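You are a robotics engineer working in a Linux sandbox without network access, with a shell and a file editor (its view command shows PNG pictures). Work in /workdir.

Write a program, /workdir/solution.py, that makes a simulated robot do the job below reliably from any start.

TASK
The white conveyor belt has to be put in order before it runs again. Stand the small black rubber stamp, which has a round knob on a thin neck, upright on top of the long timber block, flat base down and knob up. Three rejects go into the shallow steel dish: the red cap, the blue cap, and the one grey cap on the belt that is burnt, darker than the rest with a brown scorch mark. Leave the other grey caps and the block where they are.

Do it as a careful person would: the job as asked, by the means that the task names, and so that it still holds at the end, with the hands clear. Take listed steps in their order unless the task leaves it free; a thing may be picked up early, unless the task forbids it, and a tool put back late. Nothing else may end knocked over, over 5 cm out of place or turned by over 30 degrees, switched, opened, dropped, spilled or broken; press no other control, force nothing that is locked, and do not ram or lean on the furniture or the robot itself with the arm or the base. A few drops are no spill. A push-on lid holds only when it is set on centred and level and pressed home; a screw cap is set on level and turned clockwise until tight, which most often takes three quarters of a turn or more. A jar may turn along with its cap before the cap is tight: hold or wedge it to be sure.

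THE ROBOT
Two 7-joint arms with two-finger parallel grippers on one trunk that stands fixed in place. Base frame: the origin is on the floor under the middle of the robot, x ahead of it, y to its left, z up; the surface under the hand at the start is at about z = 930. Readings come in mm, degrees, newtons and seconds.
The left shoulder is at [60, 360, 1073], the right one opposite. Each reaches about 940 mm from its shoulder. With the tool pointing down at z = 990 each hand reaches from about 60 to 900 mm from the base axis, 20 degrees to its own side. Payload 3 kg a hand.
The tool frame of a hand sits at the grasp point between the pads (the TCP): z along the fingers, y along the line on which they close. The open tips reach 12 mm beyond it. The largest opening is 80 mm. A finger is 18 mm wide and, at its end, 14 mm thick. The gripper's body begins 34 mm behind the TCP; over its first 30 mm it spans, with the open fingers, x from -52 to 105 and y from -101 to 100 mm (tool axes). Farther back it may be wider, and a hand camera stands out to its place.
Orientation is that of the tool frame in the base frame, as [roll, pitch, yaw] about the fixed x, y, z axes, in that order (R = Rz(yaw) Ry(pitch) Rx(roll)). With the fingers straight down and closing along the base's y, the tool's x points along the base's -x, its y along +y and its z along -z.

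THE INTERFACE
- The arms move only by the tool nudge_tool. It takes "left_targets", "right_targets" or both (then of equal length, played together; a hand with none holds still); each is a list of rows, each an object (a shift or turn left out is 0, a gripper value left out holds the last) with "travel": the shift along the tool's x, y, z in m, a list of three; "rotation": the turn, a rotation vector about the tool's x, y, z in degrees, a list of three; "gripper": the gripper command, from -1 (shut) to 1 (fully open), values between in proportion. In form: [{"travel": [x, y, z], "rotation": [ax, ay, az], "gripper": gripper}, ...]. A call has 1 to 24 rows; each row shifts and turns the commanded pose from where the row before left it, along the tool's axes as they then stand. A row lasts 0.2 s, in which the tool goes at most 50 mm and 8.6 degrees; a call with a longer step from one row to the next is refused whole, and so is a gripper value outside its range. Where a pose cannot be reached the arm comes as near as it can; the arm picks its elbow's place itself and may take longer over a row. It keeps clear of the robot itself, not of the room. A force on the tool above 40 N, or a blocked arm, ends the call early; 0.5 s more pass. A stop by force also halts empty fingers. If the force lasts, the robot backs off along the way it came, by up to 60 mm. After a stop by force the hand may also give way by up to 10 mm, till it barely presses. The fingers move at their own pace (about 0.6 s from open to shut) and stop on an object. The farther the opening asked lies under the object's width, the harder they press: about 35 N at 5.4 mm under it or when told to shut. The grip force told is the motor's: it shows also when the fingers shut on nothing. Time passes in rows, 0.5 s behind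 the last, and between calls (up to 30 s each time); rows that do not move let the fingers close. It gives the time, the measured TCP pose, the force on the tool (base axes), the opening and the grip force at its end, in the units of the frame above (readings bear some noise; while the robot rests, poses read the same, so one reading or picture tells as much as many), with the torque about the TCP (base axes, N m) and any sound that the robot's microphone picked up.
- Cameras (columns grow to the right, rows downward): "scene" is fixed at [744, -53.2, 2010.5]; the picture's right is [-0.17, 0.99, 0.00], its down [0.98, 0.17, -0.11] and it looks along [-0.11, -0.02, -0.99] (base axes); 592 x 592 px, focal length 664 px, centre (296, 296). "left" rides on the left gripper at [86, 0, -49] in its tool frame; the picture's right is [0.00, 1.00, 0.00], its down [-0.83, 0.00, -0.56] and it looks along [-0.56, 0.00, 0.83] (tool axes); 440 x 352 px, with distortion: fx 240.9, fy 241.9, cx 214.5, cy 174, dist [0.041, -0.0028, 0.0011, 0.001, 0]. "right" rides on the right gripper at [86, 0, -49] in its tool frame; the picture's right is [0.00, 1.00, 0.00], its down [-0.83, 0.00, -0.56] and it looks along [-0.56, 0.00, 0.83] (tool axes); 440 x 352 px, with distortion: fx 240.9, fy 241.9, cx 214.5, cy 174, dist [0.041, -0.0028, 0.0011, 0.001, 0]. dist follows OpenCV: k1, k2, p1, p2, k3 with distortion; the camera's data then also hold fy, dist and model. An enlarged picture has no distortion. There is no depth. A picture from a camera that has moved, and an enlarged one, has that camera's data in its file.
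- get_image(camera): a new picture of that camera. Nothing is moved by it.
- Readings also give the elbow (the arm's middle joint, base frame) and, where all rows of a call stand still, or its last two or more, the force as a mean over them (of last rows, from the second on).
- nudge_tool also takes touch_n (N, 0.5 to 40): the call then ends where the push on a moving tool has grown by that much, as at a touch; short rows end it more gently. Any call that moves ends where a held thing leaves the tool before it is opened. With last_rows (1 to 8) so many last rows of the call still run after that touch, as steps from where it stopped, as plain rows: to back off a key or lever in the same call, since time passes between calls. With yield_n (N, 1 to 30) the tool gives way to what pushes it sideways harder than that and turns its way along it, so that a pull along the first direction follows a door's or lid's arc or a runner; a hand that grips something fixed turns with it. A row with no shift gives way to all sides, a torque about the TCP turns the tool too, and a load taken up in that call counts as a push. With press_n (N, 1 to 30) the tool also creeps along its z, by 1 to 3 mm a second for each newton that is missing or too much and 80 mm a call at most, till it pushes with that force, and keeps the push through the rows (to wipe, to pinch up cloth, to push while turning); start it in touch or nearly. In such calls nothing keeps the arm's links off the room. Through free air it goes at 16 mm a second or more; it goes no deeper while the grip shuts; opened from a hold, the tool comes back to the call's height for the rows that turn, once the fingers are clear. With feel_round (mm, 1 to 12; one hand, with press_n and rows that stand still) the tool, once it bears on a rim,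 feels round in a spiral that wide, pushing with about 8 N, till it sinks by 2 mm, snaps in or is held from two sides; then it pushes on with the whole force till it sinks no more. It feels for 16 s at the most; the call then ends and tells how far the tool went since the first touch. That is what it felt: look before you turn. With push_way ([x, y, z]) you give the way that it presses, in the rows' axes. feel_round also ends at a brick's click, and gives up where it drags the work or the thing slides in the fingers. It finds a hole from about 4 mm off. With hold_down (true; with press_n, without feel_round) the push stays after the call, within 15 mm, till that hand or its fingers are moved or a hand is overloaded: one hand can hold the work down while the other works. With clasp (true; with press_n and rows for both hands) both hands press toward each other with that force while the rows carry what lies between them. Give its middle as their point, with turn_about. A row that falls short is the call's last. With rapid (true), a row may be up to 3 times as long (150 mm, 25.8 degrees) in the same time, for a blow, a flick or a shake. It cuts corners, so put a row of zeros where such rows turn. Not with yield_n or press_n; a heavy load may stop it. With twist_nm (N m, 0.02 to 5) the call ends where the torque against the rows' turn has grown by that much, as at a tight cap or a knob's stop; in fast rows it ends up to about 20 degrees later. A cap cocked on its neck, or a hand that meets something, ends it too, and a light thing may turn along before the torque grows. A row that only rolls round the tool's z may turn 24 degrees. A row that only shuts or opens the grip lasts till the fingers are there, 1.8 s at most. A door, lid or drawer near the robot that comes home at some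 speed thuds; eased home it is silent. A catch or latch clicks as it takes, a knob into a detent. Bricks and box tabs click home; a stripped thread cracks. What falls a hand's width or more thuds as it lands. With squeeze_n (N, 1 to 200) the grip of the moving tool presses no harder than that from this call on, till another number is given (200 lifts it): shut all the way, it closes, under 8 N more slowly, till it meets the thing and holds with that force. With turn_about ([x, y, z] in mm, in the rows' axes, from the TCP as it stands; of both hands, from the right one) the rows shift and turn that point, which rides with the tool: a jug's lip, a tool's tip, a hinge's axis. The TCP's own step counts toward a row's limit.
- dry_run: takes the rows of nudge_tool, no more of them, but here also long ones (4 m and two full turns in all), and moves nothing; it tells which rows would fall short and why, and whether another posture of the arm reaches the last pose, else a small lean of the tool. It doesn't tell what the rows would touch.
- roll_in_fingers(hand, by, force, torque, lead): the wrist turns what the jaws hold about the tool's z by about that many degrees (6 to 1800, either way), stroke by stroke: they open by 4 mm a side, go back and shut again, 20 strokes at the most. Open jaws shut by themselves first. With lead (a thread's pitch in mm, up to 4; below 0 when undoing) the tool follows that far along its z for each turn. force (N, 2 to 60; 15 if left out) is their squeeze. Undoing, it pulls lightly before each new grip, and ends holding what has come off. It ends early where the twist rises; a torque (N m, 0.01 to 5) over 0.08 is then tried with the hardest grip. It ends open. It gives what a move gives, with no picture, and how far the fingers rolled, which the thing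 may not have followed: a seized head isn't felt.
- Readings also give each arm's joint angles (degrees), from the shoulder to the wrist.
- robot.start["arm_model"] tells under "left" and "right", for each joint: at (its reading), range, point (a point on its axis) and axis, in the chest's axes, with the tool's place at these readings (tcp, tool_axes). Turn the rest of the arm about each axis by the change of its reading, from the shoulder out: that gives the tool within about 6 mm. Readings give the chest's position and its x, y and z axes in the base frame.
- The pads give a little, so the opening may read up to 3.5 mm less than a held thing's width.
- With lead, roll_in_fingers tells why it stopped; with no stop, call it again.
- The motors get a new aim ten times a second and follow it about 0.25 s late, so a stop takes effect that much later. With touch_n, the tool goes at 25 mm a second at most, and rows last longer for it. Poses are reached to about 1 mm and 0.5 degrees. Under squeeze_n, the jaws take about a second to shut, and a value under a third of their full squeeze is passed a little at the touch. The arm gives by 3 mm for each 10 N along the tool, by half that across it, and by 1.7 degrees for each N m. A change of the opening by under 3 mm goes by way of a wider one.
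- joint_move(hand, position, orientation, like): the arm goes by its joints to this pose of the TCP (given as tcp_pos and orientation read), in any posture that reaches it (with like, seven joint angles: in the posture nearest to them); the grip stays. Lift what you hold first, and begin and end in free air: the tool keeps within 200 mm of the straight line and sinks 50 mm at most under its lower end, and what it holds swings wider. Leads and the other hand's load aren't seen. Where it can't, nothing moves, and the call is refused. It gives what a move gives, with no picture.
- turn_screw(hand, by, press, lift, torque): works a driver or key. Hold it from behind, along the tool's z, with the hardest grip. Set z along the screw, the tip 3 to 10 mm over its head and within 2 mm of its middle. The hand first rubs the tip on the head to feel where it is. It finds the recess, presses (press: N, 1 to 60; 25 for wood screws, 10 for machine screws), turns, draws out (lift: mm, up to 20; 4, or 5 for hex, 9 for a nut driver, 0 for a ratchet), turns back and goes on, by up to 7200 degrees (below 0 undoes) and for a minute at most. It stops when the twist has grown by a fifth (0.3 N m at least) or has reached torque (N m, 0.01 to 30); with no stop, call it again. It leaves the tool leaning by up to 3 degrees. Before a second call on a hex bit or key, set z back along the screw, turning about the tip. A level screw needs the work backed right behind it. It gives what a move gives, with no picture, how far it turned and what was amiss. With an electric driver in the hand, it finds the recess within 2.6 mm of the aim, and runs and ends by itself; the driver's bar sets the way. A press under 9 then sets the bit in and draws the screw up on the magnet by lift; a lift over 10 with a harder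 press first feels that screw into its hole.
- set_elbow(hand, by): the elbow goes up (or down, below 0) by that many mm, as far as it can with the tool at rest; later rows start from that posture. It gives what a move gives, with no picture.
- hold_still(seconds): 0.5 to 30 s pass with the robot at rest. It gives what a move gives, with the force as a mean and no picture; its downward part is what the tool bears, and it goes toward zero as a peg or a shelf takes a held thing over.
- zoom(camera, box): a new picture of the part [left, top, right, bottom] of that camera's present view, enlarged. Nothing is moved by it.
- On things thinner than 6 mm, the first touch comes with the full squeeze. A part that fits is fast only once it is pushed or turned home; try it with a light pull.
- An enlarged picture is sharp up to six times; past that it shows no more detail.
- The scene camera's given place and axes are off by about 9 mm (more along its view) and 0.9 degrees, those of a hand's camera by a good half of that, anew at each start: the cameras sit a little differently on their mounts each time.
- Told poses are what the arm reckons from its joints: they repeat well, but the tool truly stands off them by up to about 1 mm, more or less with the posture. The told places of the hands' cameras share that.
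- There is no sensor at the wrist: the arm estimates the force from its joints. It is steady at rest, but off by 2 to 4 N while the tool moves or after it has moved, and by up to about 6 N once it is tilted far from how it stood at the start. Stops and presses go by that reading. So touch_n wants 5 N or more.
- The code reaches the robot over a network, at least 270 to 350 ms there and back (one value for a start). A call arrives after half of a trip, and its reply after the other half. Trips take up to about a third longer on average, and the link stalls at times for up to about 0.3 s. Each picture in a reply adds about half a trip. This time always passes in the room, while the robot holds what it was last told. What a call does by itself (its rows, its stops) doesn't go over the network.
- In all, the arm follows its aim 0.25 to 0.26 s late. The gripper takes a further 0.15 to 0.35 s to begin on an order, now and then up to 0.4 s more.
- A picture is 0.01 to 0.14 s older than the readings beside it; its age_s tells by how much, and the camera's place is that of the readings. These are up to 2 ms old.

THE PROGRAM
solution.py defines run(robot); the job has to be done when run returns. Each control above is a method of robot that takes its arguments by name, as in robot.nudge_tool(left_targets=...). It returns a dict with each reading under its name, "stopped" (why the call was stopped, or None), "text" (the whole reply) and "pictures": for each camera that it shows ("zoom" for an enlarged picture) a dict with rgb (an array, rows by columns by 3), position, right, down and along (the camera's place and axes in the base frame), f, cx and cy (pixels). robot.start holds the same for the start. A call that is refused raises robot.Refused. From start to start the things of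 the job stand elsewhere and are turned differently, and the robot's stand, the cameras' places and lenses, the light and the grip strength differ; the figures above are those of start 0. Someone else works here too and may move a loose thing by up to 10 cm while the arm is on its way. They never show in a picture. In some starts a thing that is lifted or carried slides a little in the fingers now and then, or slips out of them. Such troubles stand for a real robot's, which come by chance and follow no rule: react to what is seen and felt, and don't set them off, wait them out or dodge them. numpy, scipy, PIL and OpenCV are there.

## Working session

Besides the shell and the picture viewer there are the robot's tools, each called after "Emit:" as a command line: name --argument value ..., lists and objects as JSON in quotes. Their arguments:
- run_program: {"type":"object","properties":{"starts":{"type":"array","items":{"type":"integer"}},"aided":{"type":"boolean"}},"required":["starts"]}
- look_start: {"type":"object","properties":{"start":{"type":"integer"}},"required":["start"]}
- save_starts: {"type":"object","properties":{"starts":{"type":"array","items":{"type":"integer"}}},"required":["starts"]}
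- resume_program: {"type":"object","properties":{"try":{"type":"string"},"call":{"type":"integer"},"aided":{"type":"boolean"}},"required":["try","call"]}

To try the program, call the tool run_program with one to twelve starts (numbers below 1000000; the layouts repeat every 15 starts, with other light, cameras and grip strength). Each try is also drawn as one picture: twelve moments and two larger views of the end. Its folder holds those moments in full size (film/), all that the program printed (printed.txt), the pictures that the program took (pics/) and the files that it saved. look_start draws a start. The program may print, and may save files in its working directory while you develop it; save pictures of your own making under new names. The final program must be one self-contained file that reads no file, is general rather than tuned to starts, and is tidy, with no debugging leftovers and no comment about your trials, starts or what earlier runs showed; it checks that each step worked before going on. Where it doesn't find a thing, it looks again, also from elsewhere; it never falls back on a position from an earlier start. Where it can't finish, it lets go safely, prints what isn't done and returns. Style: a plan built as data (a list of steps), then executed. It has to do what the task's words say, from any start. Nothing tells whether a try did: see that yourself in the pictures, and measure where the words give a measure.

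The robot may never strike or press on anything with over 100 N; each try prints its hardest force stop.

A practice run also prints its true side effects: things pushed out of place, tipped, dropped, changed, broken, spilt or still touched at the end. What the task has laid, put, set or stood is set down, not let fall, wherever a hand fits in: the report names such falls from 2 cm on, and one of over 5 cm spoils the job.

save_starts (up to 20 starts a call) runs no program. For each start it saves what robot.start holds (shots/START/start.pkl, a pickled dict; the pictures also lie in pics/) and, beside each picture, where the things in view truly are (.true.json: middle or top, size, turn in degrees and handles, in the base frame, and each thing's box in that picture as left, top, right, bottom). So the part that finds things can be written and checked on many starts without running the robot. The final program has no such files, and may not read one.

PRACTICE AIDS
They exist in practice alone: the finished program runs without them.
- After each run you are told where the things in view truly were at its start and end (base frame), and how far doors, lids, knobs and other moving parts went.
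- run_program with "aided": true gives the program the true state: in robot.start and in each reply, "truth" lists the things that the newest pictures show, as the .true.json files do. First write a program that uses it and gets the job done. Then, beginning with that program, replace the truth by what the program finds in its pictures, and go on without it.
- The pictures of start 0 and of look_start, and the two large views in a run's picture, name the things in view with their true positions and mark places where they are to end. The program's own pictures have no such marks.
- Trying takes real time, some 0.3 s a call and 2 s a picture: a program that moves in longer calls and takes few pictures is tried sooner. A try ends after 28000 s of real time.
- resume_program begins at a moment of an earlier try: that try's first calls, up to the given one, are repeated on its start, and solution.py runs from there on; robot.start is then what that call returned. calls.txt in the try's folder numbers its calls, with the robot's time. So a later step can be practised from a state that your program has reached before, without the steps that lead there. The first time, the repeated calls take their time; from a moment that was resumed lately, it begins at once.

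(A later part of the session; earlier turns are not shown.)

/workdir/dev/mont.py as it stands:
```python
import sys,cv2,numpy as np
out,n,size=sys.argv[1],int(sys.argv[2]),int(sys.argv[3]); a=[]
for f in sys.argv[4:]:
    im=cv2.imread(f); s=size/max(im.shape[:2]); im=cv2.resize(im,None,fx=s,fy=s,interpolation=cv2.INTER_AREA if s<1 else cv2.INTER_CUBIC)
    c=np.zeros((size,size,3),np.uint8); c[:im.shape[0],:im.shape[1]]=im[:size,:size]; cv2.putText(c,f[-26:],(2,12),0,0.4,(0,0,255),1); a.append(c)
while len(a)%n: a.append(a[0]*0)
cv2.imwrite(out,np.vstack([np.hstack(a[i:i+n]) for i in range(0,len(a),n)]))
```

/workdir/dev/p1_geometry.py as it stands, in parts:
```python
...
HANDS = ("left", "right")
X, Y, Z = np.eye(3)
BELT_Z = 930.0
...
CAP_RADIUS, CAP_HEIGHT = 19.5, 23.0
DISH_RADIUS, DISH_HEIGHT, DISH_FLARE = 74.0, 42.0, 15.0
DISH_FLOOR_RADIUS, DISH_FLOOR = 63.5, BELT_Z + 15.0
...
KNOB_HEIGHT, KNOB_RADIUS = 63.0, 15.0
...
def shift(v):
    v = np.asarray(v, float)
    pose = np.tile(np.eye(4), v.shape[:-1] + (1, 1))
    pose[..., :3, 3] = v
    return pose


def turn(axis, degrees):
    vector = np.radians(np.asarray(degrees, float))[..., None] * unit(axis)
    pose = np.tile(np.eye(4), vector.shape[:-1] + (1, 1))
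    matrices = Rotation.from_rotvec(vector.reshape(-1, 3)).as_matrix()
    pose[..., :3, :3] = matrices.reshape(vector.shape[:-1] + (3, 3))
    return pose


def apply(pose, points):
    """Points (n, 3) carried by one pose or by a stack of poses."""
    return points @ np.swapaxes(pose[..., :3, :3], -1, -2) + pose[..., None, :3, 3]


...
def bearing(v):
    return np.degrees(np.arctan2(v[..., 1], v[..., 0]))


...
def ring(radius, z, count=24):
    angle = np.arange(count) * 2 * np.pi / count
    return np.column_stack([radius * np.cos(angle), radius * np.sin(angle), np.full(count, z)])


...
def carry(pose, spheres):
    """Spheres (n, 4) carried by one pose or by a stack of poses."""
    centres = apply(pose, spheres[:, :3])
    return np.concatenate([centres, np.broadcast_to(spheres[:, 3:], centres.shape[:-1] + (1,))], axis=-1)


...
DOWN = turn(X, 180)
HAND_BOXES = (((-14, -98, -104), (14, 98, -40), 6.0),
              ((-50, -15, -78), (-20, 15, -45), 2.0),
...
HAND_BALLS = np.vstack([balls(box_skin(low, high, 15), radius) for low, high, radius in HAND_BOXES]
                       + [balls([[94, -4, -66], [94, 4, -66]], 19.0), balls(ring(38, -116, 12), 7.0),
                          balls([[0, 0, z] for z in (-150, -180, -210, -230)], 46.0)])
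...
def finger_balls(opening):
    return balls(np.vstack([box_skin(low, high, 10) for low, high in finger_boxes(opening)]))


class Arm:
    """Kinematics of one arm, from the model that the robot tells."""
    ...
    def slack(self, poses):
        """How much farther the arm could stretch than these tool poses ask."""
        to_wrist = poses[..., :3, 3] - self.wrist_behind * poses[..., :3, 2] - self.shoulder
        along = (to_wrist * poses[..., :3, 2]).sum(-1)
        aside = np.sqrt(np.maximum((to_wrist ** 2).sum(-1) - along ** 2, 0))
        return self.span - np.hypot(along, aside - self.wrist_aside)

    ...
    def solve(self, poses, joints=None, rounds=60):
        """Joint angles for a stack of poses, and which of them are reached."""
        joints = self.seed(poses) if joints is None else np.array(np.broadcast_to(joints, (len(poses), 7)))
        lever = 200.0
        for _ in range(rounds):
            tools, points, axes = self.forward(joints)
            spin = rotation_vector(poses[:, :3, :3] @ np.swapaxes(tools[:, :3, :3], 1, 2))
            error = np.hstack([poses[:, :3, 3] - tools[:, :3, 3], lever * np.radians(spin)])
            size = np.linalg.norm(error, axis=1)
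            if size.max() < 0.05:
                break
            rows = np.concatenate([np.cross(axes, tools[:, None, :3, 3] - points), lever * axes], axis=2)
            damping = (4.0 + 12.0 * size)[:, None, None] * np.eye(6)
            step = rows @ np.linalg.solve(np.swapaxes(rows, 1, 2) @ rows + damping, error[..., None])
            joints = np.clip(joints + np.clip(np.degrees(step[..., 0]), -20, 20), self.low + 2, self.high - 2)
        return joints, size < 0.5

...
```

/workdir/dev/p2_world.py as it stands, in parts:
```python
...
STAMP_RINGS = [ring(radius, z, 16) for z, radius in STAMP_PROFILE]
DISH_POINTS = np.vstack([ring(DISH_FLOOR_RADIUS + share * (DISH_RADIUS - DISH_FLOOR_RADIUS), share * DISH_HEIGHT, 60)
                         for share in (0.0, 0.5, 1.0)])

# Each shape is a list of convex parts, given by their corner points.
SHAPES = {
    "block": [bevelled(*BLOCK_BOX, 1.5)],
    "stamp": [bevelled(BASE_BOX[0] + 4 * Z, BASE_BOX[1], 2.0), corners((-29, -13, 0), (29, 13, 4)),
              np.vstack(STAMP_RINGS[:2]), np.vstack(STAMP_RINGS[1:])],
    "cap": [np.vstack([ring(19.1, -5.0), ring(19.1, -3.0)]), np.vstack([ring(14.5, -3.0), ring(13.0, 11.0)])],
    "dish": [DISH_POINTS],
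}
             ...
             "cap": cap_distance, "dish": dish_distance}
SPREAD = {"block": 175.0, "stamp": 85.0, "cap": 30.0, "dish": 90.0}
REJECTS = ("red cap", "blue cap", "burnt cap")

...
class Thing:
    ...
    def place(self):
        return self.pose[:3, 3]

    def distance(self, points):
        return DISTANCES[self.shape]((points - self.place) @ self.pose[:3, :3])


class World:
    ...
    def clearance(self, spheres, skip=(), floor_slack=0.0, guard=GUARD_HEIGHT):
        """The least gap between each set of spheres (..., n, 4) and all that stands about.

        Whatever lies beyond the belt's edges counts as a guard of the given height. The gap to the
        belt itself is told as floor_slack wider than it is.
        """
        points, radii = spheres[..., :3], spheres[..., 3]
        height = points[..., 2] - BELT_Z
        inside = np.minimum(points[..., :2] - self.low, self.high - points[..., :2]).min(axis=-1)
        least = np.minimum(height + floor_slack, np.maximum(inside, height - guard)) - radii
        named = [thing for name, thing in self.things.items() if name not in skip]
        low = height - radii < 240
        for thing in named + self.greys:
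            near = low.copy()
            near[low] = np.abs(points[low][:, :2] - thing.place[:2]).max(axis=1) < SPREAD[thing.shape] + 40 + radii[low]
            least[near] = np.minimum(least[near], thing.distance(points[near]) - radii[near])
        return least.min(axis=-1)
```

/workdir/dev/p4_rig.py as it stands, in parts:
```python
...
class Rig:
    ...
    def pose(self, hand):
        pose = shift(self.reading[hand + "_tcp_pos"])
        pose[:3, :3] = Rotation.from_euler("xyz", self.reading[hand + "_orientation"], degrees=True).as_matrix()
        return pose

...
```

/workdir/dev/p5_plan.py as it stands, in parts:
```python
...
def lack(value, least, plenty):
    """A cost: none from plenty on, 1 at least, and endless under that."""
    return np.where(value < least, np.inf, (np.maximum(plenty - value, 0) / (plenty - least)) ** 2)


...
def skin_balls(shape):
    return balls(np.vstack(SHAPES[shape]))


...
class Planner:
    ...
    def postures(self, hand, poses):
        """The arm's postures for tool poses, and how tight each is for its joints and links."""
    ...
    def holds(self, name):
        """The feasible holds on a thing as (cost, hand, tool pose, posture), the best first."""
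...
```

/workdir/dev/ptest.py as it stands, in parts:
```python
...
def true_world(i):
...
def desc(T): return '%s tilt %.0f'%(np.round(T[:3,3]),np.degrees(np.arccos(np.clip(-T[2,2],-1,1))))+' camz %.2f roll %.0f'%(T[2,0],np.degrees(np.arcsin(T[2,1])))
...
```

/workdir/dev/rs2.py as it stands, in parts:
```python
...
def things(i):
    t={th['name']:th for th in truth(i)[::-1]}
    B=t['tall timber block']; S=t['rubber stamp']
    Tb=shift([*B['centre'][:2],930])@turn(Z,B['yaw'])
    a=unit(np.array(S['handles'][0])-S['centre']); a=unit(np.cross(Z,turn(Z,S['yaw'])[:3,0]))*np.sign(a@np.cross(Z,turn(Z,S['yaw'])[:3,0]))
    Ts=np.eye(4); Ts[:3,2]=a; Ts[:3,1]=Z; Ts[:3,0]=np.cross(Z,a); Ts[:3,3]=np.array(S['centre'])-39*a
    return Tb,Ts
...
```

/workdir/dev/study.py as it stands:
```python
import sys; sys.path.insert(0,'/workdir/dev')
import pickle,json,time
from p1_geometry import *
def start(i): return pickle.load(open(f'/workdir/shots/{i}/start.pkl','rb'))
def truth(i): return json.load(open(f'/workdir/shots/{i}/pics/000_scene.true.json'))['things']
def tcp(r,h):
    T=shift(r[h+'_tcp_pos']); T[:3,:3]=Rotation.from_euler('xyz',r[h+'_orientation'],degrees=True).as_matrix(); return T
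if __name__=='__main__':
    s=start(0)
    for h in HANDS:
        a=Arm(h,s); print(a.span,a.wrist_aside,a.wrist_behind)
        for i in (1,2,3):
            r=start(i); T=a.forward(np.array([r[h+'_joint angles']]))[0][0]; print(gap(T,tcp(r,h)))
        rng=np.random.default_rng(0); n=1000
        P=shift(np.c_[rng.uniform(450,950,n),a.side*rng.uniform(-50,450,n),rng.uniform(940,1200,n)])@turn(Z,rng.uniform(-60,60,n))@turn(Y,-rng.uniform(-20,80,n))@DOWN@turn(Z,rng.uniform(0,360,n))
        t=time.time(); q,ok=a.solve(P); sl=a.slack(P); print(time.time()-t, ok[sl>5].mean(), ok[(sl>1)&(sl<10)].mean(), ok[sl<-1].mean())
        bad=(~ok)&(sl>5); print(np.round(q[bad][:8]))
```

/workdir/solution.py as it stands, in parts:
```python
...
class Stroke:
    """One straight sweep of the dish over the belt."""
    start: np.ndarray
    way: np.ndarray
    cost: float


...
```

View /workdir/runs/012_start5/film.png

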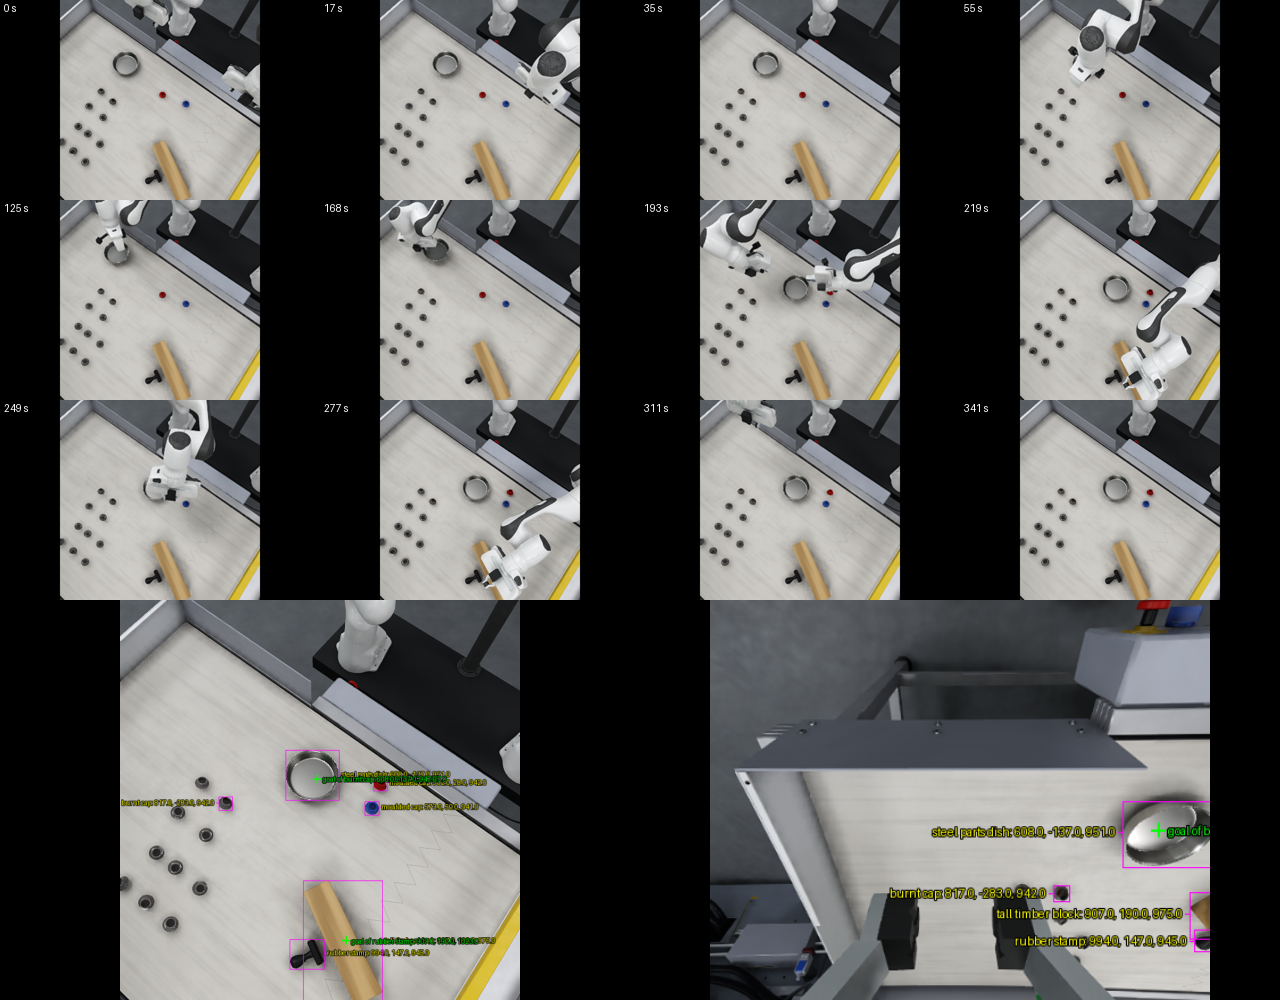

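```bash
cd /workdir/dev; cp p6_rake.py old_p6.txt; python3 - <<'E'
p=open('p1_geometry.py').read()
p=p.replace("DISH_RADIUS, DISH_HEIGHT, DISH_FLARE = 74.0, 42.0, 15.0","DISH_RADIUS, DISH_HEIGHT, DISH_FLARE = 74.0, 42.0, 17.0\nDISH_PROFILE = ((0.0, 45.0), (11.0, 66.0), (26.0, 70.0), (42.0, 75.0))")
open('p1_geometry.py','w').write(p)
p=open('p2_world.py').read()
old=p[p.index('DISH_POINTS ='):p.index('# Each shape')]
p=p.replace(old,"\n").replace('"dish": [DISH_POINTS],','"dish": [np.vstack([ring(radius, z, int(0.6 * radius)) for z, radius in DISH_PROFILE])],')
p=p.replace('SPREAD = {"block": 175.0, "stamp": 85.0, "cap": 30.0, "dish": 90.0}','SPREAD = {"block": (145.0, 90.0), "stamp": (85.0, 80.0), "cap": (20.0, 15.0), "dish": (76.0, 42.0)}')
old=p[p.index('        points, radii = spheres[..., :3], spheres[..., 3]'):]
new='''        x, y, z, radii = spheres.reshape(-1, 4).T
        inside = np.min([x - self.low[0], self.high[0] - x, y - self.low[1], self.high[1] - y], axis=0)
        least = np.minimum(z - BELT_Z + floor_slack, np.maximum(inside, z - BELT_Z - guard)) - radii
        for thing in [thing for name, thing in self.things.items() if name not in skip] + self.greys:
            (width, height), place = SPREAD[thing.shape], thing.place
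            near = np.flatnonzero(np.abs(y - place[1]) - radii < width + HEEDED)
            beyond = np.maximum(np.abs(x[near] - place[0]) - width, z[near] - place[2] - height)
            near = near[beyond - radii[near] < HEEDED]
            gaps = thing.distance(np.column_stack([x[near], y[near], z[near]])) - radii[near]
            least[near] = np.minimum(least[near], gaps)
        return least.reshape(spheres.shape[:-1]).min(axis=-1)
'''
p=p.replace(old,new).replace('REJECTS = (','HEEDED = 60.0\nREJECTS = (')
open('p2_world.py','w').write(p)
E
cat > p6_rake.py <<'E'
from p5_plan import *


# ---------------------------------------------------------------- planning to draw in a stamp that no hand reaches
#
# The empty dish serves as a rake: pinched by its wall and stood on edge, it reaches past the fingers.

STAMP_BALLS = np.array([[-21, 0, 10, 10], [0, 0, 10, 10], [21, 0, 10, 10], [0, 0, 30, 7], [0, 0, 44, 9],
                        [0, 0, KNOB_HEIGHT, KNOB_RADIUS]], float)
STAMP_CENTRE, STAMP_GYRATION = 26.0, 28.0
PINCH_DEPTH, BLADE_GAP, RUN_UP, EASY_REACH = 6.0, 5.0, 6.0, 760.0
MOVABLE = ("stamp", "dish", "red cap", "blue cap")


def wall_pinch(around, side, slant):
    """Tool poses, in the dish's frame, that pinch its wall; the slant is a lean along the rim."""
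    wall = shift([DISH_RADIUS - 1, 0, DISH_HEIGHT]) @ turn(Y, DISH_FLARE) @ shift(-PINCH_DEPTH * Z) @ DOWN
    return turn(Z, around) @ wall @ turn(Z, np.where(np.asarray(side) < 0, -90, 90)) @ turn(Y, slant)


def planar(points):
    return points[..., 0] + 1j * points[..., 1]


def pushed(stamp, blades, ways, steps=30):
    """The stamp's spheres after each set of blade points has been drawn along its way.

    The stamp slides without momentum, and each push lies halfway between the way and the contact's normal.
    """
    spheres = carry(stamp.pose, STAMP_BALLS)
    centre = np.full(len(ways), planar(apply(stamp.pose, STAMP_CENTRE * Z[None])[0]))
    discs, each = np.tile(planar(spheres), (len(ways), 1)), np.arange(len(ways))
    radii, step = spheres[:, 3] - 2, planar(ways) / steps
    squared_rise = (blades[:, None, :, 2] - spheres[:, 2, None]) ** 2
    reach = np.sqrt(np.maximum(radii[:, None] ** 2 - squared_rise, 0))
    blades = planar(blades)
    for _ in range(steps):
        blades = blades + step[:, None]
        offsets = discs[:, :, None] - blades[:, None]
        depths = (reach - np.abs(offsets)).reshape(len(ways), -1)
        deepest = depths.argmax(axis=1)
        normal = offsets.reshape(len(ways), -1)[each, deepest]
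        push = np.maximum(depths[each, deepest], 0) * (normal / np.abs(normal) + step / np.abs(step)) / 2
        lever = blades[each, deepest % blades.shape[1]] - centre
        spin = (lever.conj() * push).imag / (STAMP_GYRATION ** 2 + np.abs(lever) ** 2)
        moved = centre + push - 1j * spin * lever
        discs, centre = moved[:, None] + (discs - centre[:, None]) * np.exp(1j * spin)[:, None], moved
    return np.stack(np.broadcast_arrays(discs.real, discs.imag, spheres[:, 2], spheres[:, 3]), axis=-1)


@dataclass
class Stroke:
    """One straight sweep of the dish over the belt."""
    hand: str
    pinch: np.ndarray
    start: np.ndarray
    way: np.ndarray
    cost: float


class RakePlanner(Planner):
    def remoteness(self, spheres):
        """How far a stamp, given by its spheres, lies from an easy grasp."""
        middle, knob = spheres[..., :3].mean(axis=-2), spheres[..., -1, :3]
        far = np.min([np.abs(planar(middle - arm.shoulder)) for arm in self.arms.values()], axis=0)
        return np.maximum(far - EASY_REACH, 0) + np.maximum(90 - self.world.things["block"].distance(knob), 0) / 2

    def swung_up(self, hand, poses, height):
        """Poses raised by turning the whole arm about its shoulder, which keeps them as much in reach."""
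        shoulder = self.arms[hand].shoulder
        away = self.world.things["stamp"].place - shoulder
        swing = turn(np.cross(away, Z), np.degrees(height / np.linalg.norm(away)))
        return shift(shoulder) @ swing @ shift(-shoulder) @ poses

    def placed(self, heading, length, yaw, tilt, aside):
        """Poses of the dish close over the belt and just behind the stamp, and the ways that it is to go."""
        spheres = carry(self.world.things["stamp"].pose, STAMP_BALLS)
        frames = shift([*spheres[1, :2], 0]) @ turn(Z, heading)
        dishes = shift(np.outer(aside, Y)) @ turn(Z, yaw) @ turn(Y, tilt) @ shift(-DISH_HEIGHT / 2 * Z)
        points = apply(dishes, SHAPES["dish"][0])
        rise = BELT_Z + BLADE_GAP - points[..., 2].min(axis=1)
        offsets = apply(np.linalg.inv(frames) @ shift(-np.outer(rise, Z)), spheres[:, :3])[:, :, None] - points[:, None]
        room = (spheres[:, 3, None] + RUN_UP) ** 2 - offsets[..., 1] ** 2 - offsets[..., 2] ** 2
        ahead = np.where(room > 0, offsets[..., 0] - np.sqrt(np.abs(room)), 0).min(axis=(1, 2))
        return frames @ shift(np.outer(ahead, X) + np.outer(rise, Z)) @ dishes, length[:, None] * frames[:, :3, 0]

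    def rate_strokes(self, hand, dishes, ways, pinches):
        """The cost of each sweep: what it leaves to do, and how tight it is. Sound sweeps cost under 20."""
        world, arm, stamp = self.world, self.arms[hand], self.world.things["stamp"]
        body = np.vstack([HAND_BALLS[::3], finger_balls(3)[::6]])
        rim, before = skin_balls("dish"), self.remoteness(carry(stamp.pose, STAMP_BALLS))
        stages = np.array([self.swung_up(hand, dishes, 40)] + [shift(share * ways) @ dishes for share in (0, 0.3, 0.6, 1)])
        tools = stages @ pinches

        def margin(value, least, plenty):
            short = np.maximum(plenty - value, 0) / (plenty - least)
            return np.where(short > 1, 20 + short, short ** 2)

        def outcome(some):
            points = apply(dishes[some], rim[:, :3])
            blades = np.take_along_axis(points, np.argsort(points[..., 2], axis=1)[:, :36, None], axis=1)
            after = pushed(stamp, blades, ways[some])
            left = self.remoteness(after)
            return left / 40 + margin(before - left, 12, 20) + margin(world.clearance(after, MOVABLE, 99), 2, 15)

        tests = (lambda some: margin(arm.slack(tools[:, some]).min(axis=0), 1, 25),
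                 lambda some: margin(world.clearance(carry(stages[:, some], rim), MOVABLE, 99).min(axis=0), 2, 10),
                 lambda some: margin(world.clearance(carry(tools[:, some], body), MOVABLE).min(axis=0), 4, 16),
                 outcome,
                 lambda some: self.postures(hand, tools[1, some])[1].clip(max=20))
        costs = np.zeros(len(dishes))
        for test in tests:
            some = costs < 20
            costs[~some] += 10
            if some.any():
                costs[some] += test(some)
        return costs

    def stroke(self, hand, pinch=None):
        """The best sweep that a search finds for a hand, with the given pinch on the dish or with any; or None."""
        inward = bearing(self.arms[hand].shoulder - self.world.things["stamp"].place)
        low, high = np.transpose([(inward - 110, inward + 110), (50, 240), (-180, 180), (0, 135), (-80, 80),
                                  (90, 270), (-1, 1), (-45, 45)])
        chance = np.random.default_rng(0)

        def unpack(numbers):
            dishes, ways = self.placed(*numbers.T[:5])
            around = numbers[:, 5]
            return dishes, ways, wall_pinch(*numbers.T[5:]) if pinch is None else turn(Z, around) @ pinch

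        best, costs = np.empty((0, len(low))), np.empty(0)
        for spread in [None] * 12 + list(np.geomspace(0.12, 0.008, 16)):
            if spread is None:
                numbers = chance.uniform(low, high, (1500, len(low)))
            else:
                numbers = np.repeat(best, 10, axis=0)
                numbers = np.clip(numbers + spread * (high - low) * chance.laplace(0, 0.5, numbers.shape), low, high)
            best, costs = np.vstack([best, numbers]), np.r_[costs, self.rate_strokes(hand, *unpack(numbers))]
            order = np.argsort(costs)[:80]
            best, costs = best[order], costs[order]
        dishes, ways, pinches = unpack(best[:1])
        print('stroke', hand, best[0].round(), costs[[0, -1]].round(1))
        return Stroke(hand, pinches[0], dishes[0] @ pinches[0], ways[0], costs[0]) if costs[0] < 20 else None
E
cat > rtest.py <<'E'
from ptest import *
from p6_rake import *
np.set_printoptions(precision=1,suppress=True,linewidth=200)
def after(P,s):
    W=P.world; st=W.things['stamp']; D=s.start@np.linalg.inv(s.pinch); pts=apply(D,SHAPES['dish'][0]); pts=pts[np.argsort(pts[:,2])[:36]]
    a=pushed(st,pts[None],s.way[None])[0]; b=carry(st.pose,STAMP_BALLS)
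    ang=bearing(a[-1]-a[1])-bearing(b[-1]-b[1])
    return shift(a[1,:3])@turn(Z,ang)@shift(-b[1,:3])@st.pose
if __name__=='__main__':
  for i in map(int,sys.argv[1:]):
    W=true_world(i); P=RakePlanner({h:Arm(h,start(i)) for h in HANDS},W); pinch=None
    for k in range(4):
        t=time.time(); s=P.stroke('left',pinch)
        if s is None: print(i,'none %.0fs'%(time.time()-t)); break
        if pinch is None: pinch=turn(Z,-bearing(s.pinch[:3,3]))@s.pinch
        W.things['stamp'].pose=after(P,s); h=P.holds('stamp')
        print(i,'slack %.0f'%P.arms['left'].slack(s.start),desc(s.start),'way',s.way,'->',W.things['stamp'].place,'%.0f'%bearing(W.things['stamp'].pose[:3,2]),'hold',h and (round(h[0][0],1),h[0][1]),'%.0fs'%(time.time()-t),flush=True)
        if h and h[0][0]<3: break
E
export OMP_NUM_THREADS=1 OPENBLAS_NUM_THREADS=1; (timeout 570 python3 rtest.py 10 13 > /tmp/a.txt 2>&1 &  timeout 570 python3 rtest.py 1 5 > /tmp/b.txt 2>&1; wait); cat /tmp/a.txt /tmp/b.txt
```

```text
stroke left [ 58.  53.  79.  87.  -8. 107.   1.  37.] [39.7 40.2]
10 none 5s
stroke left [105. 100. 104.  62. -57. 233.   1.  -5.] [2.  2.1]
13 slack 22 [ 904.   79. 1043.] tilt 48 camz 0.64 roll -22 way [-26.6  96.    0. ] -> [835.6 136.7 945. ] 6 hold [] 7s
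stroke left [113. 215.  -1.  86. -80. 160.   0.  31.] [0.3 0.3]
13 slack 32 [ 916.  113. 1076.] tilt 72 camz -0.37 roll -62 way [-82.6 198.    0. ] -> [835.5 269.3 945. ] 110 hold (np.float64(0.0), 'left') 7s
stroke left [ 59.  51.  80.  87.  -2. 111.  -1. -41.] [37.4 37.5]
1 none 6s
stroke left [ 252.  158. -102.   92.   13.  111.   -0.  -41.] [6.1 7.3]
5 slack 10 [ 956.  176. 1036.] tilt 48 camz 0.65 roll 21 way [ -49.7 -150.4    0. ] -> [929.3 114.1 945. ] -20 hold [] 6s
stroke left [243. 126. -96.  90.   9. 116.   1. -45.] [ 6.6 36.4]
5 slack 15 [ 934.  129. 1042.] tilt 47 camz 0.59 roll 25 way [ -57.6 -111.7    0. ] -> [894.8  66.9 945. ] -11 hold [] 6s
stroke left [239. 181. -79.  92.  31. 111.  -0.   2.] [ 4.4 36.5]
5 slack 8 [ 932.   56. 1036.] tilt 48 camz 0.65 roll 21 way [ -94.2 -154.5    0. ] -> [887.8   1.7 945. ] -86 hold [] 6s
stroke left [204. 215. -29. 109.  12. 139.  -1. -14.] [0.1 0.2]
5 slack 24 [ 882.  -53. 1059.] tilt 71 camz 0.54 roll 51 way [-197.2  -85.8    0. ] -> [790.3 -80.1 945. ] -162 hold (np.float64(0.0), 'right') 6s
```

```bash
cd /workdir/dev; python3 - <<'E'
p=open('p6_rake.py').read()
old=p[p.index('    def rate_strokes'):]
new='''    def rate_strokes(self, hand, dishes, ways, pinches, bounds):
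        """What each sweep leaves to do and how tight it is, as far as its bound; and whether it is sound."""
        world, arm, stamp = self.world, self.arms[hand], self.world.things["stamp"]
        body = np.vstack([HAND_BALLS[::3], finger_balls(3)[::6]])
        rim, before = skin_balls("dish"), self.remoteness(carry(stamp.pose, STAMP_BALLS))
        stages = np.array([self.swung_up(hand, dishes, 40)] + [shift(share * ways) @ dishes for share in (0, 0.3, 0.6, 1)])
        tools = stages @ pinches
        costs, sound = np.zeros(len(dishes)), np.ones(len(dishes), bool)

        def need(values, least, plenty):
            costs[some] += lack(np.maximum(values, least), least, plenty) + 0.7 * np.maximum(least - values, 0)
            sound[some] &= values > least - 1
            return costs < bounds

        some = np.ones(len(dishes), bool)
        some = need(arm.slack(tools).min(axis=0), 1, 25)
        some = need(world.clearance(carry(stages[:, some], rim), MOVABLE, 99).min(axis=0), 3, 10)
        some = need(world.clearance(carry(tools[:, some], body), MOVABLE).min(axis=0), 4, 16)
        points = apply(dishes[some], rim[:, :3])
        after = pushed(stamp, np.take_along_axis(points, np.argsort(points[..., 2:], axis=1)[:, :36], axis=1), ways[some])
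        left = self.remoteness(after)
        costs[some] += left / 20
        need(before - left, 12, 20)
        some = need(world.clearance(after, MOVABLE, 99), 2, 15)
        need(-self.postures(hand, tools[1, some])[1].clip(max=10), -3, 0)
        return costs, sound

    def stroke(self, hand, pinch=None):
        """The best sweep that a search finds for a hand, with the given pinch on the dish or with any; or None.

        The search breeds from the best sweeps so far, in separate families for each way that the dish faces.
        """
        inward = bearing(self.arms[hand].shoulder - self.world.things["stamp"].place)
        low, high = np.transpose([(inward - 110, inward + 110), (50, 240), (0, 359), (0, 135), (-80, 80),
                                  (60, 300), (-1, 1), (-45, 45)])
        chance = np.random.default_rng(0)

        def unpack(numbers):
            pinches = wall_pinch(*numbers.T[5:]) if pinch is None else turn(Z, numbers[:, 5]) @ pinch
            return *self.placed(*numbers.T[:5]), pinches

        def family(numbers):
            return (numbers[:, 2] // 60).astype(int) + 6 * (numbers[:, 6] > 0) + 12 * (numbers[:, 0] > inward)

        best, costs, bounds, found = np.empty((0, len(low))), np.empty(0), np.full(24, 60.0), None
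        for spread in [None] * 10 + list(np.geomspace(0.2, 0.005, 40)):
            if spread is None:
                numbers = chance.uniform(low, high, (1500, len(low)))
            else:
                numbers = np.repeat(best, 1200 // len(best), axis=0)
                numbers += (best[chance.permutation(len(best))] - best).repeat(1200 // len(best), axis=0) * 0
                numbers = np.clip(numbers + spread * (high - low) * chance.laplace(0, 0.4, numbers.shape), low, high)
            dishes, ways, pinches = unpack(numbers)
            more, sound = self.rate_strokes(hand, dishes, ways, pinches, bounds[family(numbers)])
            kept = more < bounds[family(numbers)]
            for at in np.flatnonzero(kept & sound):
                if found is None or more[at] < found.cost:
                    found = Stroke(hand, pinches[at], dishes[at] @ pinches[at], ways[at], more[at]); fn = numbers[at]
            best, costs = np.vstack([best, numbers[kept]]), np.r_[costs, more[kept]]
            for kind in np.unique(family(best)):
                bounds[kind] = min(np.sort(costs[family(best) == kind])[:4][-1], costs.min() + 100 * (spread or 1) + 3)
            kept = costs <= bounds[family(best)]
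            best, costs = best[kept], costs[kept]
        print('stroke', hand, best[costs.argmin()].round(), costs.min().round(1), found and (fn.round(), found.cost.round(1)))
        return found
'''
p=p.replace(old,new)
p=p.replace("depths = (reach - np.abs(offsets)).reshape(len(ways), -1)","depths = (reach - np.abs(offsets)).reshape(len(ways), len(spheres) * blades.shape[1])").replace("offsets.reshape(len(ways), -1)[each","offsets.reshape(depths.shape)[each")
open('p6_rake.py','w').write(p)
p=open('p1_geometry.py').read()
p=p.replace("if size.max() < 0.05:","if size.max(initial=0) < 0.05:")
open('p1_geometry.py','w').write(p)
E
export OMP_NUM_THREADS=1 OPENBLAS_NUM_THREADS=1; (timeout 570 python3 rtest.py 10 13 > /tmp/a.txt 2>&1 &  timeout 570 python3 rtest.py 1 5 > /tmp/b.txt 2>&1; wait); cat /tmp/a.txt /tmp/b.txt; python3 -c "import scipy,numpy,sys;print(scipy.__version__,numpy.__version__,sys.version)"
```

```text
stroke left [236. 165. 270.  90.  -8. 102.   0.  32.] 18.1 None
10 none 22s
stroke left [105. 217. 359.  90. -80. 163.   1. -18.] 3.4 (array([105., 217., 359.,  90., -80., 163.,   1., -18.]), np.float64(3.4))
13 slack 23 [ 921.   51. 1078.] tilt 80 camz -0.36 roll -66 way [-56.9 209.4   0. ] -> [860.8 210.3 945. ] 105 hold (np.float64(0.0), 'left') 15s
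stroke left [124.  58. 358.  64.  61. 113.   0.   6.] 17.3 None
1 none 18s
stroke left [243. 200. 273.  91.   2. 113.  -0. -38.] 10.0 (array([243., 200., 273.,  91.,   2., 113.,  -0., -38.]), np.float64(10.0))
5 slack 7 [ 964.  173. 1037.] tilt 49 camz 0.66 roll 22 way [ -90.4 -178.6    0. ] -> [917.3  85.7 945. ] -1 hold [] 14s
stroke left [240. 196. 260.  90.  19. 110.  -0.  -7.] 10.2 (array([240., 196., 260.,  90.,  19., 110.,  -0.,  -7.]), np.float64(10.2))
5 slack 19 [ 927.  101. 1035.] tilt 49 camz 0.67 roll 20 way [ -97.  -170.8    0. ] -> [884.1  44.5 945. ] -10 hold [] 13s
stroke left [234. 161. 271.  91.  20. 115.   0.  -9.] 5.4 (array([234., 161., 271.,  91.,  20., 115.,   0.,  -9.]), np.float64(5.4))
5 slack 26 [ 906.   50. 1040.] tilt 49 camz 0.64 roll 24 way [ -94.8 -130.3    0. ] -> [828.8 -40.5 945. ] 1 hold [] 14s
stroke left [147. 213. 353. 103.   8. 105.   0. -37.] 0.0 (array([147., 213., 353., 103.,   8., 105.,   0., -37.]), np.float64(0.0))
5 slack 33 [ 831. -123. 1027.] tilt 62 camz 0.82 roll 18 way [-179.   114.9    0. ] -> [766.3  22.4 945. ] 137 hold (np.float64(0.0), 'left') 11s
1.16.1 2.3.5 3.13.15 (main, Aug  5 2026, 12:25:43) [GCC 15.3.0]
```

```bash
cd /workdir/dev; cat > rt2.py <<'E'
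from rtest import *
import p6_rake
def detail(P,hand,nums):
    nums=np.array([nums],float); D,ways=P.placed(*nums.T[:5]); G=wall_pinch(*nums.T[5:]); W=P.world; arm=P.arms[hand]
    stages=np.array([P.swung_up(hand,D,40)]+[shift(s*ways)@D for s in (0,.3,.6,1)]); T=stages@G
    pts=apply(D,SHAPES['dish'][0]); a=pushed(W.things['stamp'],pts[:,np.argsort(pts[0,:,2])[:36]],ways)
    print('  slack',arm.slack(T)[:,0],'dish',W.clearance(carry(stages,skin_balls('dish')),MOVABLE,99)[:,0],'hand',W.clearance(carry(T,np.vstack([HAND_BALLS,finger_balls(3)])),MOVABLE)[:,0],'gain',P.remoteness(carry(W.things['stamp'].pose,STAMP_BALLS))-P.remoteness(a),'clear',W.clearance(a,MOVABLE,99),'post',P.postures(hand,T[1]))
    sp=carry(T[1,0],np.vstack([HAND_BALLS,finger_balls(3)])); d=W.things['block'].distance(sp[:,:3])-sp[:,3]; print('  nearest',np.vstack([HAND_BALLS,finger_balls(3)])[np.argsort(d)[:3]].tolist(), desc(T[1,0]))
if __name__=='__main__':
  for i in map(int,sys.argv[1:]):
    W=true_world(i); P=RakePlanner({h:Arm(h,start(i)) for h in HANDS},W)
    d=bearing(-W.things['block'].pose[:3,0]*np.sign(W.things['block'].pose[0,0]))%360
    for hand in HANDS:
     for yaw in ((240,300),(60,120),(300,420),(120,240)):
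      def f(v):
        v=v.reshape(8,-1); return P.rate_strokes(hand,*P.placed(*v[:5]),wall_pinch(*v[5:]),np.full(v.shape[1],80.))[0]
      r=differential_evolution(f,[(d-25,d+25),(60,200),yaw,(50,130),(-60,60),(70,290),(-1,1),(-55,55)],vectorized=True,updating='deferred',popsize=20,maxiter=150,seed=1,polish=False)
      print(i,hand,r.x.round(),round(r.fun,1)); detail(P,hand,r.x); sys.stdout.flush()
E
export OMP_NUM_THREADS=1 OPENBLAS_NUM_THREADS=1; (timeout 570 python3 rt2.py 10 > /tmp/a.txt 2>&1 &  timeout 570 python3 rt2.py 1 > /tmp/b.txt 2>&1; wait); cut -c1-260 /tmp/a.txt /tmp/b.txt
```

```text
10 left [236. 136. 269.  90.  -8. 102.   1.  33.] 17.9
  slack [ 0.7  0.7 12.1 21.7 31.6] dish [6.3 2.9 3.1 3.4 3.7] hand [ 1.2 -8.7 -8.7 -8.7 -8.7] gain [17.] clear [9.7] post (array([[14.7, 72.6,  6. , 31.4, 10.2, 22.9, -4.8]]), array([2.]))
  nearest [[14.0, 98.0, -40.0, 6.0], [14.0, 84.0, -40.0, 6.0], [14.0, 70.0, -40.0, 6.0]] [ 958.   89. 1025.] tilt 54 camz -0.79 roll -12
10 left [220. 126.  61.  76. -51. 181.  -0. -34.] 80.0
  slack [-111.9 -111.9  -96.8  -83.2  -67.4] dish [-26.6 -34.4 -33.9 -29.1 -28.4] hand [ 27.7   7.9   0.7  -9.5 -10.2] gain [2.7] clear [15.5] post (array([[ 37.4,  77.1, -63.7,  27.2,  -2.4,  65.2,  14.5]]), array([inf]))
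  nearest [[14.0, -70.0, -40.0, 6.0], [14.0, -84.0, -40.0, 6.0], [14.0, -84.0, -52.8, 6.0]] [ 976.  145. 1075.] tilt 65 camz -0.31 roll 59
10 left [237. 163. 306.  83. -52. 223.  -0.  29.] 46.5
  slack [32.7 32.7 44.5 53.2 59.8] dish [-32.4 -29.3 -28.8 -28.3 -23.5] hand [24.5 -5.2 -5.2  6.7 18.8] gain [0.] clear [22.5] post (array([[ 25.6,  51.6, -17.5,  60.2, -30.4,  29. ,   1.1]]), array([0.]))
  nearest [[0.0, -98.0, -40.0, 6.0], [-14.0, -98.0, -40.0, 6.0], [14.0, -98.0, -40.0, 6.0]] [ 922.  152. 1060.] tilt 52 camz -0.43 roll 41
10 left [229. 140. 220.  63. -57. 181.  -1.  43.] 45.1
  slack [21.8 21.8 39.5 55.2 73.2] dish [-30.8 -23.6 -23.  -21.1 -25.3] hand [27.5  6.1 10.8 15.7 21.1] gain [0.] clear [22.5] post (array([[   7.6,   57.3,   17.8,   53.5,   30.4,   18.6, -175.5]]), array([0.]))
  nearest [[14.0, -98.0, -40.0, 6.0], [0.0, -84.0, -40.0, 6.0], [-14.0, -84.0, -40.0, 6.0]] [ 935.   94. 1069.] tilt 59 camz 0.46 roll 46
10 right [259. 129. 282.  95. -60. 116.  -0. -32.] 47.4
  slack [10.3 10.3 33.6 55.7 83. ] dish [-32.4 -31.4 -31.5 -32.  -28.7] hand [29.1  0.1 -4.9 -7.5 15.8] gain [0.] clear [22.5] post (array([[  33.6,   64.1,  -18.9,   44.5,  -29.7,   23.5, -156. ]]), array([0.9]))
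  nearest [[-50.0, -15.0, -45.0, 2.0], [-14.0, -56.0, -40.0, 6.0], [-9.0, -15.5, 12.0, 0.0]] [ 901.   23. 1042.] tilt 59 camz 0.73 roll 27
10 right [219. 122.  62. 114. -56. 271.  -0. -26.] 80.0
  slack [-73.2 -73.2 -39.2  -5.4  39.2] dish [-34.1 -31.4 -32.9 -33.9 -34.2] hand [-114.1 -147.2 -147.2 -147.2 -147.2] gain [0.] clear [22.5] post (array([[ -4.7,  97. ,  84.2,  46.4, -90.7, -31. ,  20.4]]), array([inf]))
  nearest [[-14.0, -14.0, -40.0, 6.0], [14.0, -28.0, -40.0, 6.0], [-14.0, -14.0, -52.8, 6.0]] [ 875.   92. 1004.] tilt 140 camz -0.64 roll 6
10 right [261. 199. 332.  87. -59. 251.   1. -29.] 46.5
  slack [  7.7   7.7  43.3  75.8 113.4] dish [-30.8 -30.4 -30.8 -19.9  46.3] hand [26.2 -9.1 -5.2 -1.  58.7] gain [0.] clear [22.5] post (array([[  25.8,   65. ,   10.8,   42.7,   19. ,   22.6, -193.4]]), array([1.4]))
  nearest [[-14.0, 98.0, -40.0, 6.0], [-14.0, 84.0, -40.0, 6.0], [-14.0, 98.0, -52.8, 6.0]] [ 857.  114. 1033.] tilt 54 camz 0.75 roll -18
10 right [257. 146. 239.  54. -60. 121.  -1.  22.] 48.6
  slack [  7.    7.   37.2  65.9 101.6] dish [-33.1 -32.9 -32.1 -30.1 -21.2] hand [18.2 -3.1 -7.  -9.8  0.1] gain [0.] clear [22.5] post (array([[  43.7,   69.3,  -34.7,   40.4,  -38. ,   37.3, -111.1]]), array([2.]))
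  nearest [[-9.0, -15.5, 12.0, 0.0], [-9.0, -8.5, 12.0, 0.0], [-35.0, 15.0, -45.0, 2.0]] [ 883.   38. 1033.] tilt 68 camz 0.90 roll 13
1 left [222. 179. 261.  90.   9.  90.   1.  37.] 12.6
  slack [ 0.8  0.8 32.3 61.3 95.5] dish [13.4  9.5 10.3 11.  17.2] hand [ 0.1 -5.7 -5.7 -5.7 -3.2] gain [34.4] clear [21.] post (array([[  7.3,  72.7,  14.7,  30.2,  23.5,  34. , -49.4]]), array([2.1]))
  nearest [[10.0, 8.5, -21.0, 0.0], [10.0, 13.5, -21.0, 0.0], [10.0, 15.5, -21.0, 0.0]] [ 960.  138. 1009.] tilt 53 camz -0.80 roll 0
1 left [205. 173.  62. 100. -30. 204.   0.  49.] 51.8
  slack [  1.4   1.4  35.2  66.6 104.2] dish [-22.8 -33.6 -32.2 -31.9 -33.4] hand [ -9.  -20.9 -13.6 -12.2  11.1] gain [11.2] clear [9.1] post (array([[  37.2,   84.2,  -63.9,   29. ,  -50.3,   50.3, -137.8]]), array([3.4]))
  nearest [[0.0, 0.0, -150.0, 46.0], [-22.0, 33.0, -130.0, 8.0], [-22.0, 33.0, -118.0, 8.0]] [ 940.  132. 1074.] tilt 104 camz 0.34 roll -66
1 left [224. 146. 369.  52. -38. 235.   0.  15.] 33.9
  slack [14.1 14.1 38.4 60.8 87.4] dish [-30.8 -25.9 -27.3 -29.1 -29.1] hand [32.5 -3.  -2.6 -2.6 -2.6] gain [28.1] clear [10.3] post (array([[  19.8,   62.2,  -23.5,   48. ,  -32.9,   29.9, -130.9]]), array([0.4]))
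  nearest [[-14.0, 98.0, -40.0, 6.0], [-14.0, 84.0, -40.0, 6.0], [-9.0, 15.5, 12.0, 0.0]] [ 965.  256. 1035.] tilt 58 camz 0.81 roll -15
1 left [234.  74. 240.  90.  26.  87.   0.  37.] 20.8
  slack [ 1.2  1.2 10.9 20.  31.2] dish [ 6.4  1.7  6.7 11.7 18.4] hand [  8.5 -12.7 -12.7 -12.  -10.7] gain [12.1] clear [22.] post (array([[  4.6,  72.1,  18.7,  31.7,  26.5,  37.7, -62.3]]), array([2.]))
  nearest [[14.0, -98.0, -40.0, 6.0], [14.0, -84.0, -40.0, 6.0], [14.0, -70.0, -40.0, 6.0]] [ 955.  144. 1006.] tilt 54 camz -0.80 roll 3
1 right [246. 148. 283.  88. -60. 107.  -1. -19.] 49.0
  slack [  1.6   1.6  37.7  72.8 117.8] dish [-31.9 -29.  -31.6 -30.9 -20.6] hand [ 14.4  -6.9 -12.4  -3.1  45.3] gain [0.] clear [23.1] post (array([[  37.7,   73.3,  -25.7,   31.7,  -33. ,   26.5, -131.5]]), array([2.]))
  nearest [[-50.0, -15.0, -45.0, 2.0], [-35.0, -15.0, -45.0, 2.0], [-14.0, -56.0, -40.0, 6.0]] [ 884.   81. 1031.] tilt 65 camz 0.87 roll 16
1 right [220. 125.  72. 105. -36. 181.  -0. -51.] 80.0
  slack [-73.  -73.  -36.5  -0.2  48.1] dish [-28.3 -34.3 -33.5 -34.5 -32. ] hand [27.  24.4 23.5 22.5 40.4] gain [0.] clear [23.1] post (array([[28.8, 89.8, 88.7, 11.9, -0.2, 35. , -1.4]]), array([inf]))
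  nearest [[14.0, -56.0, -40.0, 6.0], [14.0, -70.0, -40.0, 6.0], [14.0, -84.0, -40.0, 6.0]] [ 954.  117. 1078.] tilt 90 camz -0.05 roll 87
1 right [214. 155. 346. 127.  60. 200.   0. -40.] 45.5
  slack [-40.1 -40.1   5.9  51.9 113. ] dish [21.5 14.7  9.   3.2  3.3] hand [33.6  7.   7.   7.   7. ] gain [28.] clear [33.6] post (array([[  24.3,   93.2,  116.7,   12.2,  -10.7,   25.6, -207. ]]), array([inf]))
  nearest [[-50.0, 0.0, -45.0, 2.0], [-50.0, 0.0, -56.0, 2.0], [-50.0, 0.0, -67.0, 2.0]] [ 942.   75. 1052.] tilt 96 camz 0.44 roll -63
1 right [244. 156. 235.  52. -53. 118.   0. -24.] 80.0
  slack [-59.6 -59.6 -17.   25.1  80.1] dish [-34.1 -33.1 -32.5 -25.3  -8.3] hand [ 15.7  -6.4  -8.  -12.8   2.8] gain [0.] clear [23.1] post (array([[ 50.1,  84. , -65.6,  19. ,  -2.6,  62.4,  72.6]]), array([inf]))
  nearest [[9.0, 15.5, 12.0, 0.0], [9.0, 8.5, 12.0, 0.0], [9.0, 1.5, 12.0, 0.0]] [ 867.  106. 1029.] tilt 69 camz -0.92 roll -10
```

```bash
cd /workdir/dev; python3 - <<'E'
p=open('p6_rake.py').read()
p=p.replace("[[-21, 0, 10, 10], [0, 0, 10, 10], [21, 0, 10, 10],","[[-21, 6, 10, 10], [0, 6, 10, 10], [21, 6, 10, 10],")
p=p.replace("PINCH_DEPTH, BLADE_GAP, RUN_UP, EASY_REACH = 6.0, 5.0, 6.0, 760.0","PINCH_DEPTH, RUN_UP, EASY_REACH = 4.0, 6.0, 760.0")
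p=p.replace("def placed(self, heading, length, yaw, tilt, aside):","def placed(self, heading, length, yaw, tilt, aside, height):").replace("BELT_Z + BLADE_GAP -","BELT_Z + height -")
p=p.replace("(-80, 80),\n","(-80, 80), (5, 17),\n").replace("numbers.T[5:]","numbers.T[6:]").replace("numbers[:, 5]","numbers[:, 6]").replace("numbers.T[:5]","numbers.T[:6]").replace("(numbers[:, 6] > 0)","(numbers[:, 7] > 0)")
p=p.replace("                numbers += (best[chance.permutation(len(best))] - best).repeat(1200 // len(best), axis=0) * 0\n","")
p=p.replace("""        some = need(arm.slack""","""        need(-apply(dishes, rim[:, :3])[..., 2].min(axis=1), -BELT_Z - 17, -BELT_Z - 6)
        some = need(arm.slack""")
open('p6_rake.py','w').write(p)
p=open('p1_geometry.py').read()
p=p.replace("((-14, -98, -104), (14, 98, -40), 6.0)","((-14, -96, -104), (14, 96, -40), 6.0)")
open('p1_geometry.py','w').write(p)
E
export OMP_NUM_THREADS=1 OPENBLAS_NUM_THREADS=1; sed -i 's/for k in range(4)/for k in range(6)/' rtest.py; (timeout 570 python3 rtest.py 10 13 > /tmp/a.txt 2>&1 &  timeout 570 python3 rtest.py 1 5 > /tmp/b.txt 2>&1; wait); cat /tmp/a.txt /tmp/b.txt | sed 's/(array.*//'
```

```text
stroke left [237. 120. 270.  97.  -3.  14. 116.  -1. -33.] 13.8 
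10 slack 1 [ 960.   94. 1050.] tilt 61 camz 0.75 roll 27 way [ -66.1 -100.1    0. ] -> [929.6  34.9 945. ] -15 hold [] 20s
stroke left [245. 138. 258.  89.  16.   7. 114.   1.   4.] 10.6 
10 slack 7 [ 934.   54. 1042.] tilt 52 camz 0.69 roll 23 way [ -58.  -125.4    0. ] -> [884.2 -42.6 945. ] 5 hold [] 19s
stroke left [235. 128. 264.  88.  15.   8. 115.  -1.  43.] 4.6 
10 slack 10 [ 897.  -23. 1044.] tilt 51 camz 0.67 roll 23 way [ -73.  -104.9    0. ] -> [830.1 -82.9 945. ] -27 hold (np.float64(4.3), 'right') 22s
stroke left [200. 193. 294.  87.   5.  11. 108.  -0.   8.] 0.3 
10 slack 18 [ 851. -102. 1037.] tilt 51 camz 0.73 roll 16 way [-181.   -66.2    0. ] -> [754.5 -94.4 945. ] -41 hold (np.float64(0.2), 'right') 18s
stroke left [ 93. 232.  33.  71. -56.   9. 152.   1.  -0.] 3.2 
13 slack 23 [ 887.  -21. 1070.] tilt 56 camz -0.44 roll -45 way [-10.5 231.7   0. ] -> [865.8 208.1 945. ] 97 hold (np.float64(0.3), 'left') 19s
stroke left [221. 213. 332. 114.  53.  16. 234.   1. -38.] 9.1 
1 slack 2 [ 964.  137. 1055.] tilt 75 camz 0.72 roll -40 way [-161.7 -138.5    0. ] -> [892.8  -4.  945. ] -141 hold (np.float64(4.5), 'right') 20s
stroke left [193. 212. 335.  99.  18.   6. 230.  -1. -22.] 0.0 
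1 slack 33 [ 904.   37. 1056.] tilt 60 camz 0.57 roll -41 way [-207.2  -46.3    0. ] -> [774.6 -53.8 945. ] -157 hold (np.float64(1.6), 'left') 11s
stroke left [243. 130. 272.  93.   1.  13. 114.  -0. -37.] 10.0 
5 slack 16 [ 957.  172. 1048.] tilt 53 camz 0.69 roll 24 way [ -59.7 -115.     0. ] -> [919.4 110.3 945. ] -9 hold [] 20s
stroke left [248. 131. 264.  88.  20.   8. 118.   1.  15.] 10.0 
5 slack 20 [ 935.  131. 1047.] tilt 48 camz 0.60 roll 27 way [ -49.3 -121.3    0. ] -> [891.6  72.4 945. ] -27 hold [] 26s
stroke left [226. 213. 359. 116.  69.  11. 188.   1.  45.] 4.5 
5 slack 9 [ 926.   10. 1073.] tilt 102 camz 0.00 roll 78 way [-149.3 -151.9    0. ] -> [844.2 -48.9 945. ] -133 hold (np.float64(0.0), 'right') 20s
```

```bash
cd /workdir/runs; ls 010_start0/pics | grep png | tail -12 | tr '\n' ' '; ls 010_start3/pics | grep png | tail -12 | tr '\n' ' '; grep -n "get_image\|zoom" 010_start3/calls.txt | tail -12 | tr '\n' ';'
```

```text
127_right.png 135_right.png 143_right.png 149_right.png 157_right.png 166_right.png 170_right.png 175_right.png 178_scene.png 180_left.png 182_left.png 184_left.png 125_right.png 134_right.png 139_right.png 143_right.png 146_scene.png 148_left.png 150_left.png 152_left.png 155_left.png 157_left.png 161_right.png 163_right.png 100:100 210.8 s get_image;108:108 222.4 s get_image;112:112 228.7 s get_image;116:116 234.0 s get_image;119:119 238.4 s get_image;121:121 243.6 s get_image;123:123 247.1 s get_image;125:125 251.1 s get_image;127:127 254.7 s get_image;129:129 258.6 s get_image;132:132 268.3 s get_image;134:134 271.8 s get_image;
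```

```bash
cd /workdir/runs; python3 ../dev/mont.py /tmp/m.png 3 500 010_start0/pics/157_right.png 010_start0/pics/166_right.png 010_start0/pics/170_right.png 010_start3/pics/125_right.png 010_start3/pics/134_right.png 010_start3/pics/139_right.png; python3 - <<'E'
import cv2
im=cv2.imread('/tmp/m.png'); import numpy as np
cv2.imwrite('/tmp/m.png',np.vstack([im[:400],im[500:900]]))
E
```

```text
(no output)
```

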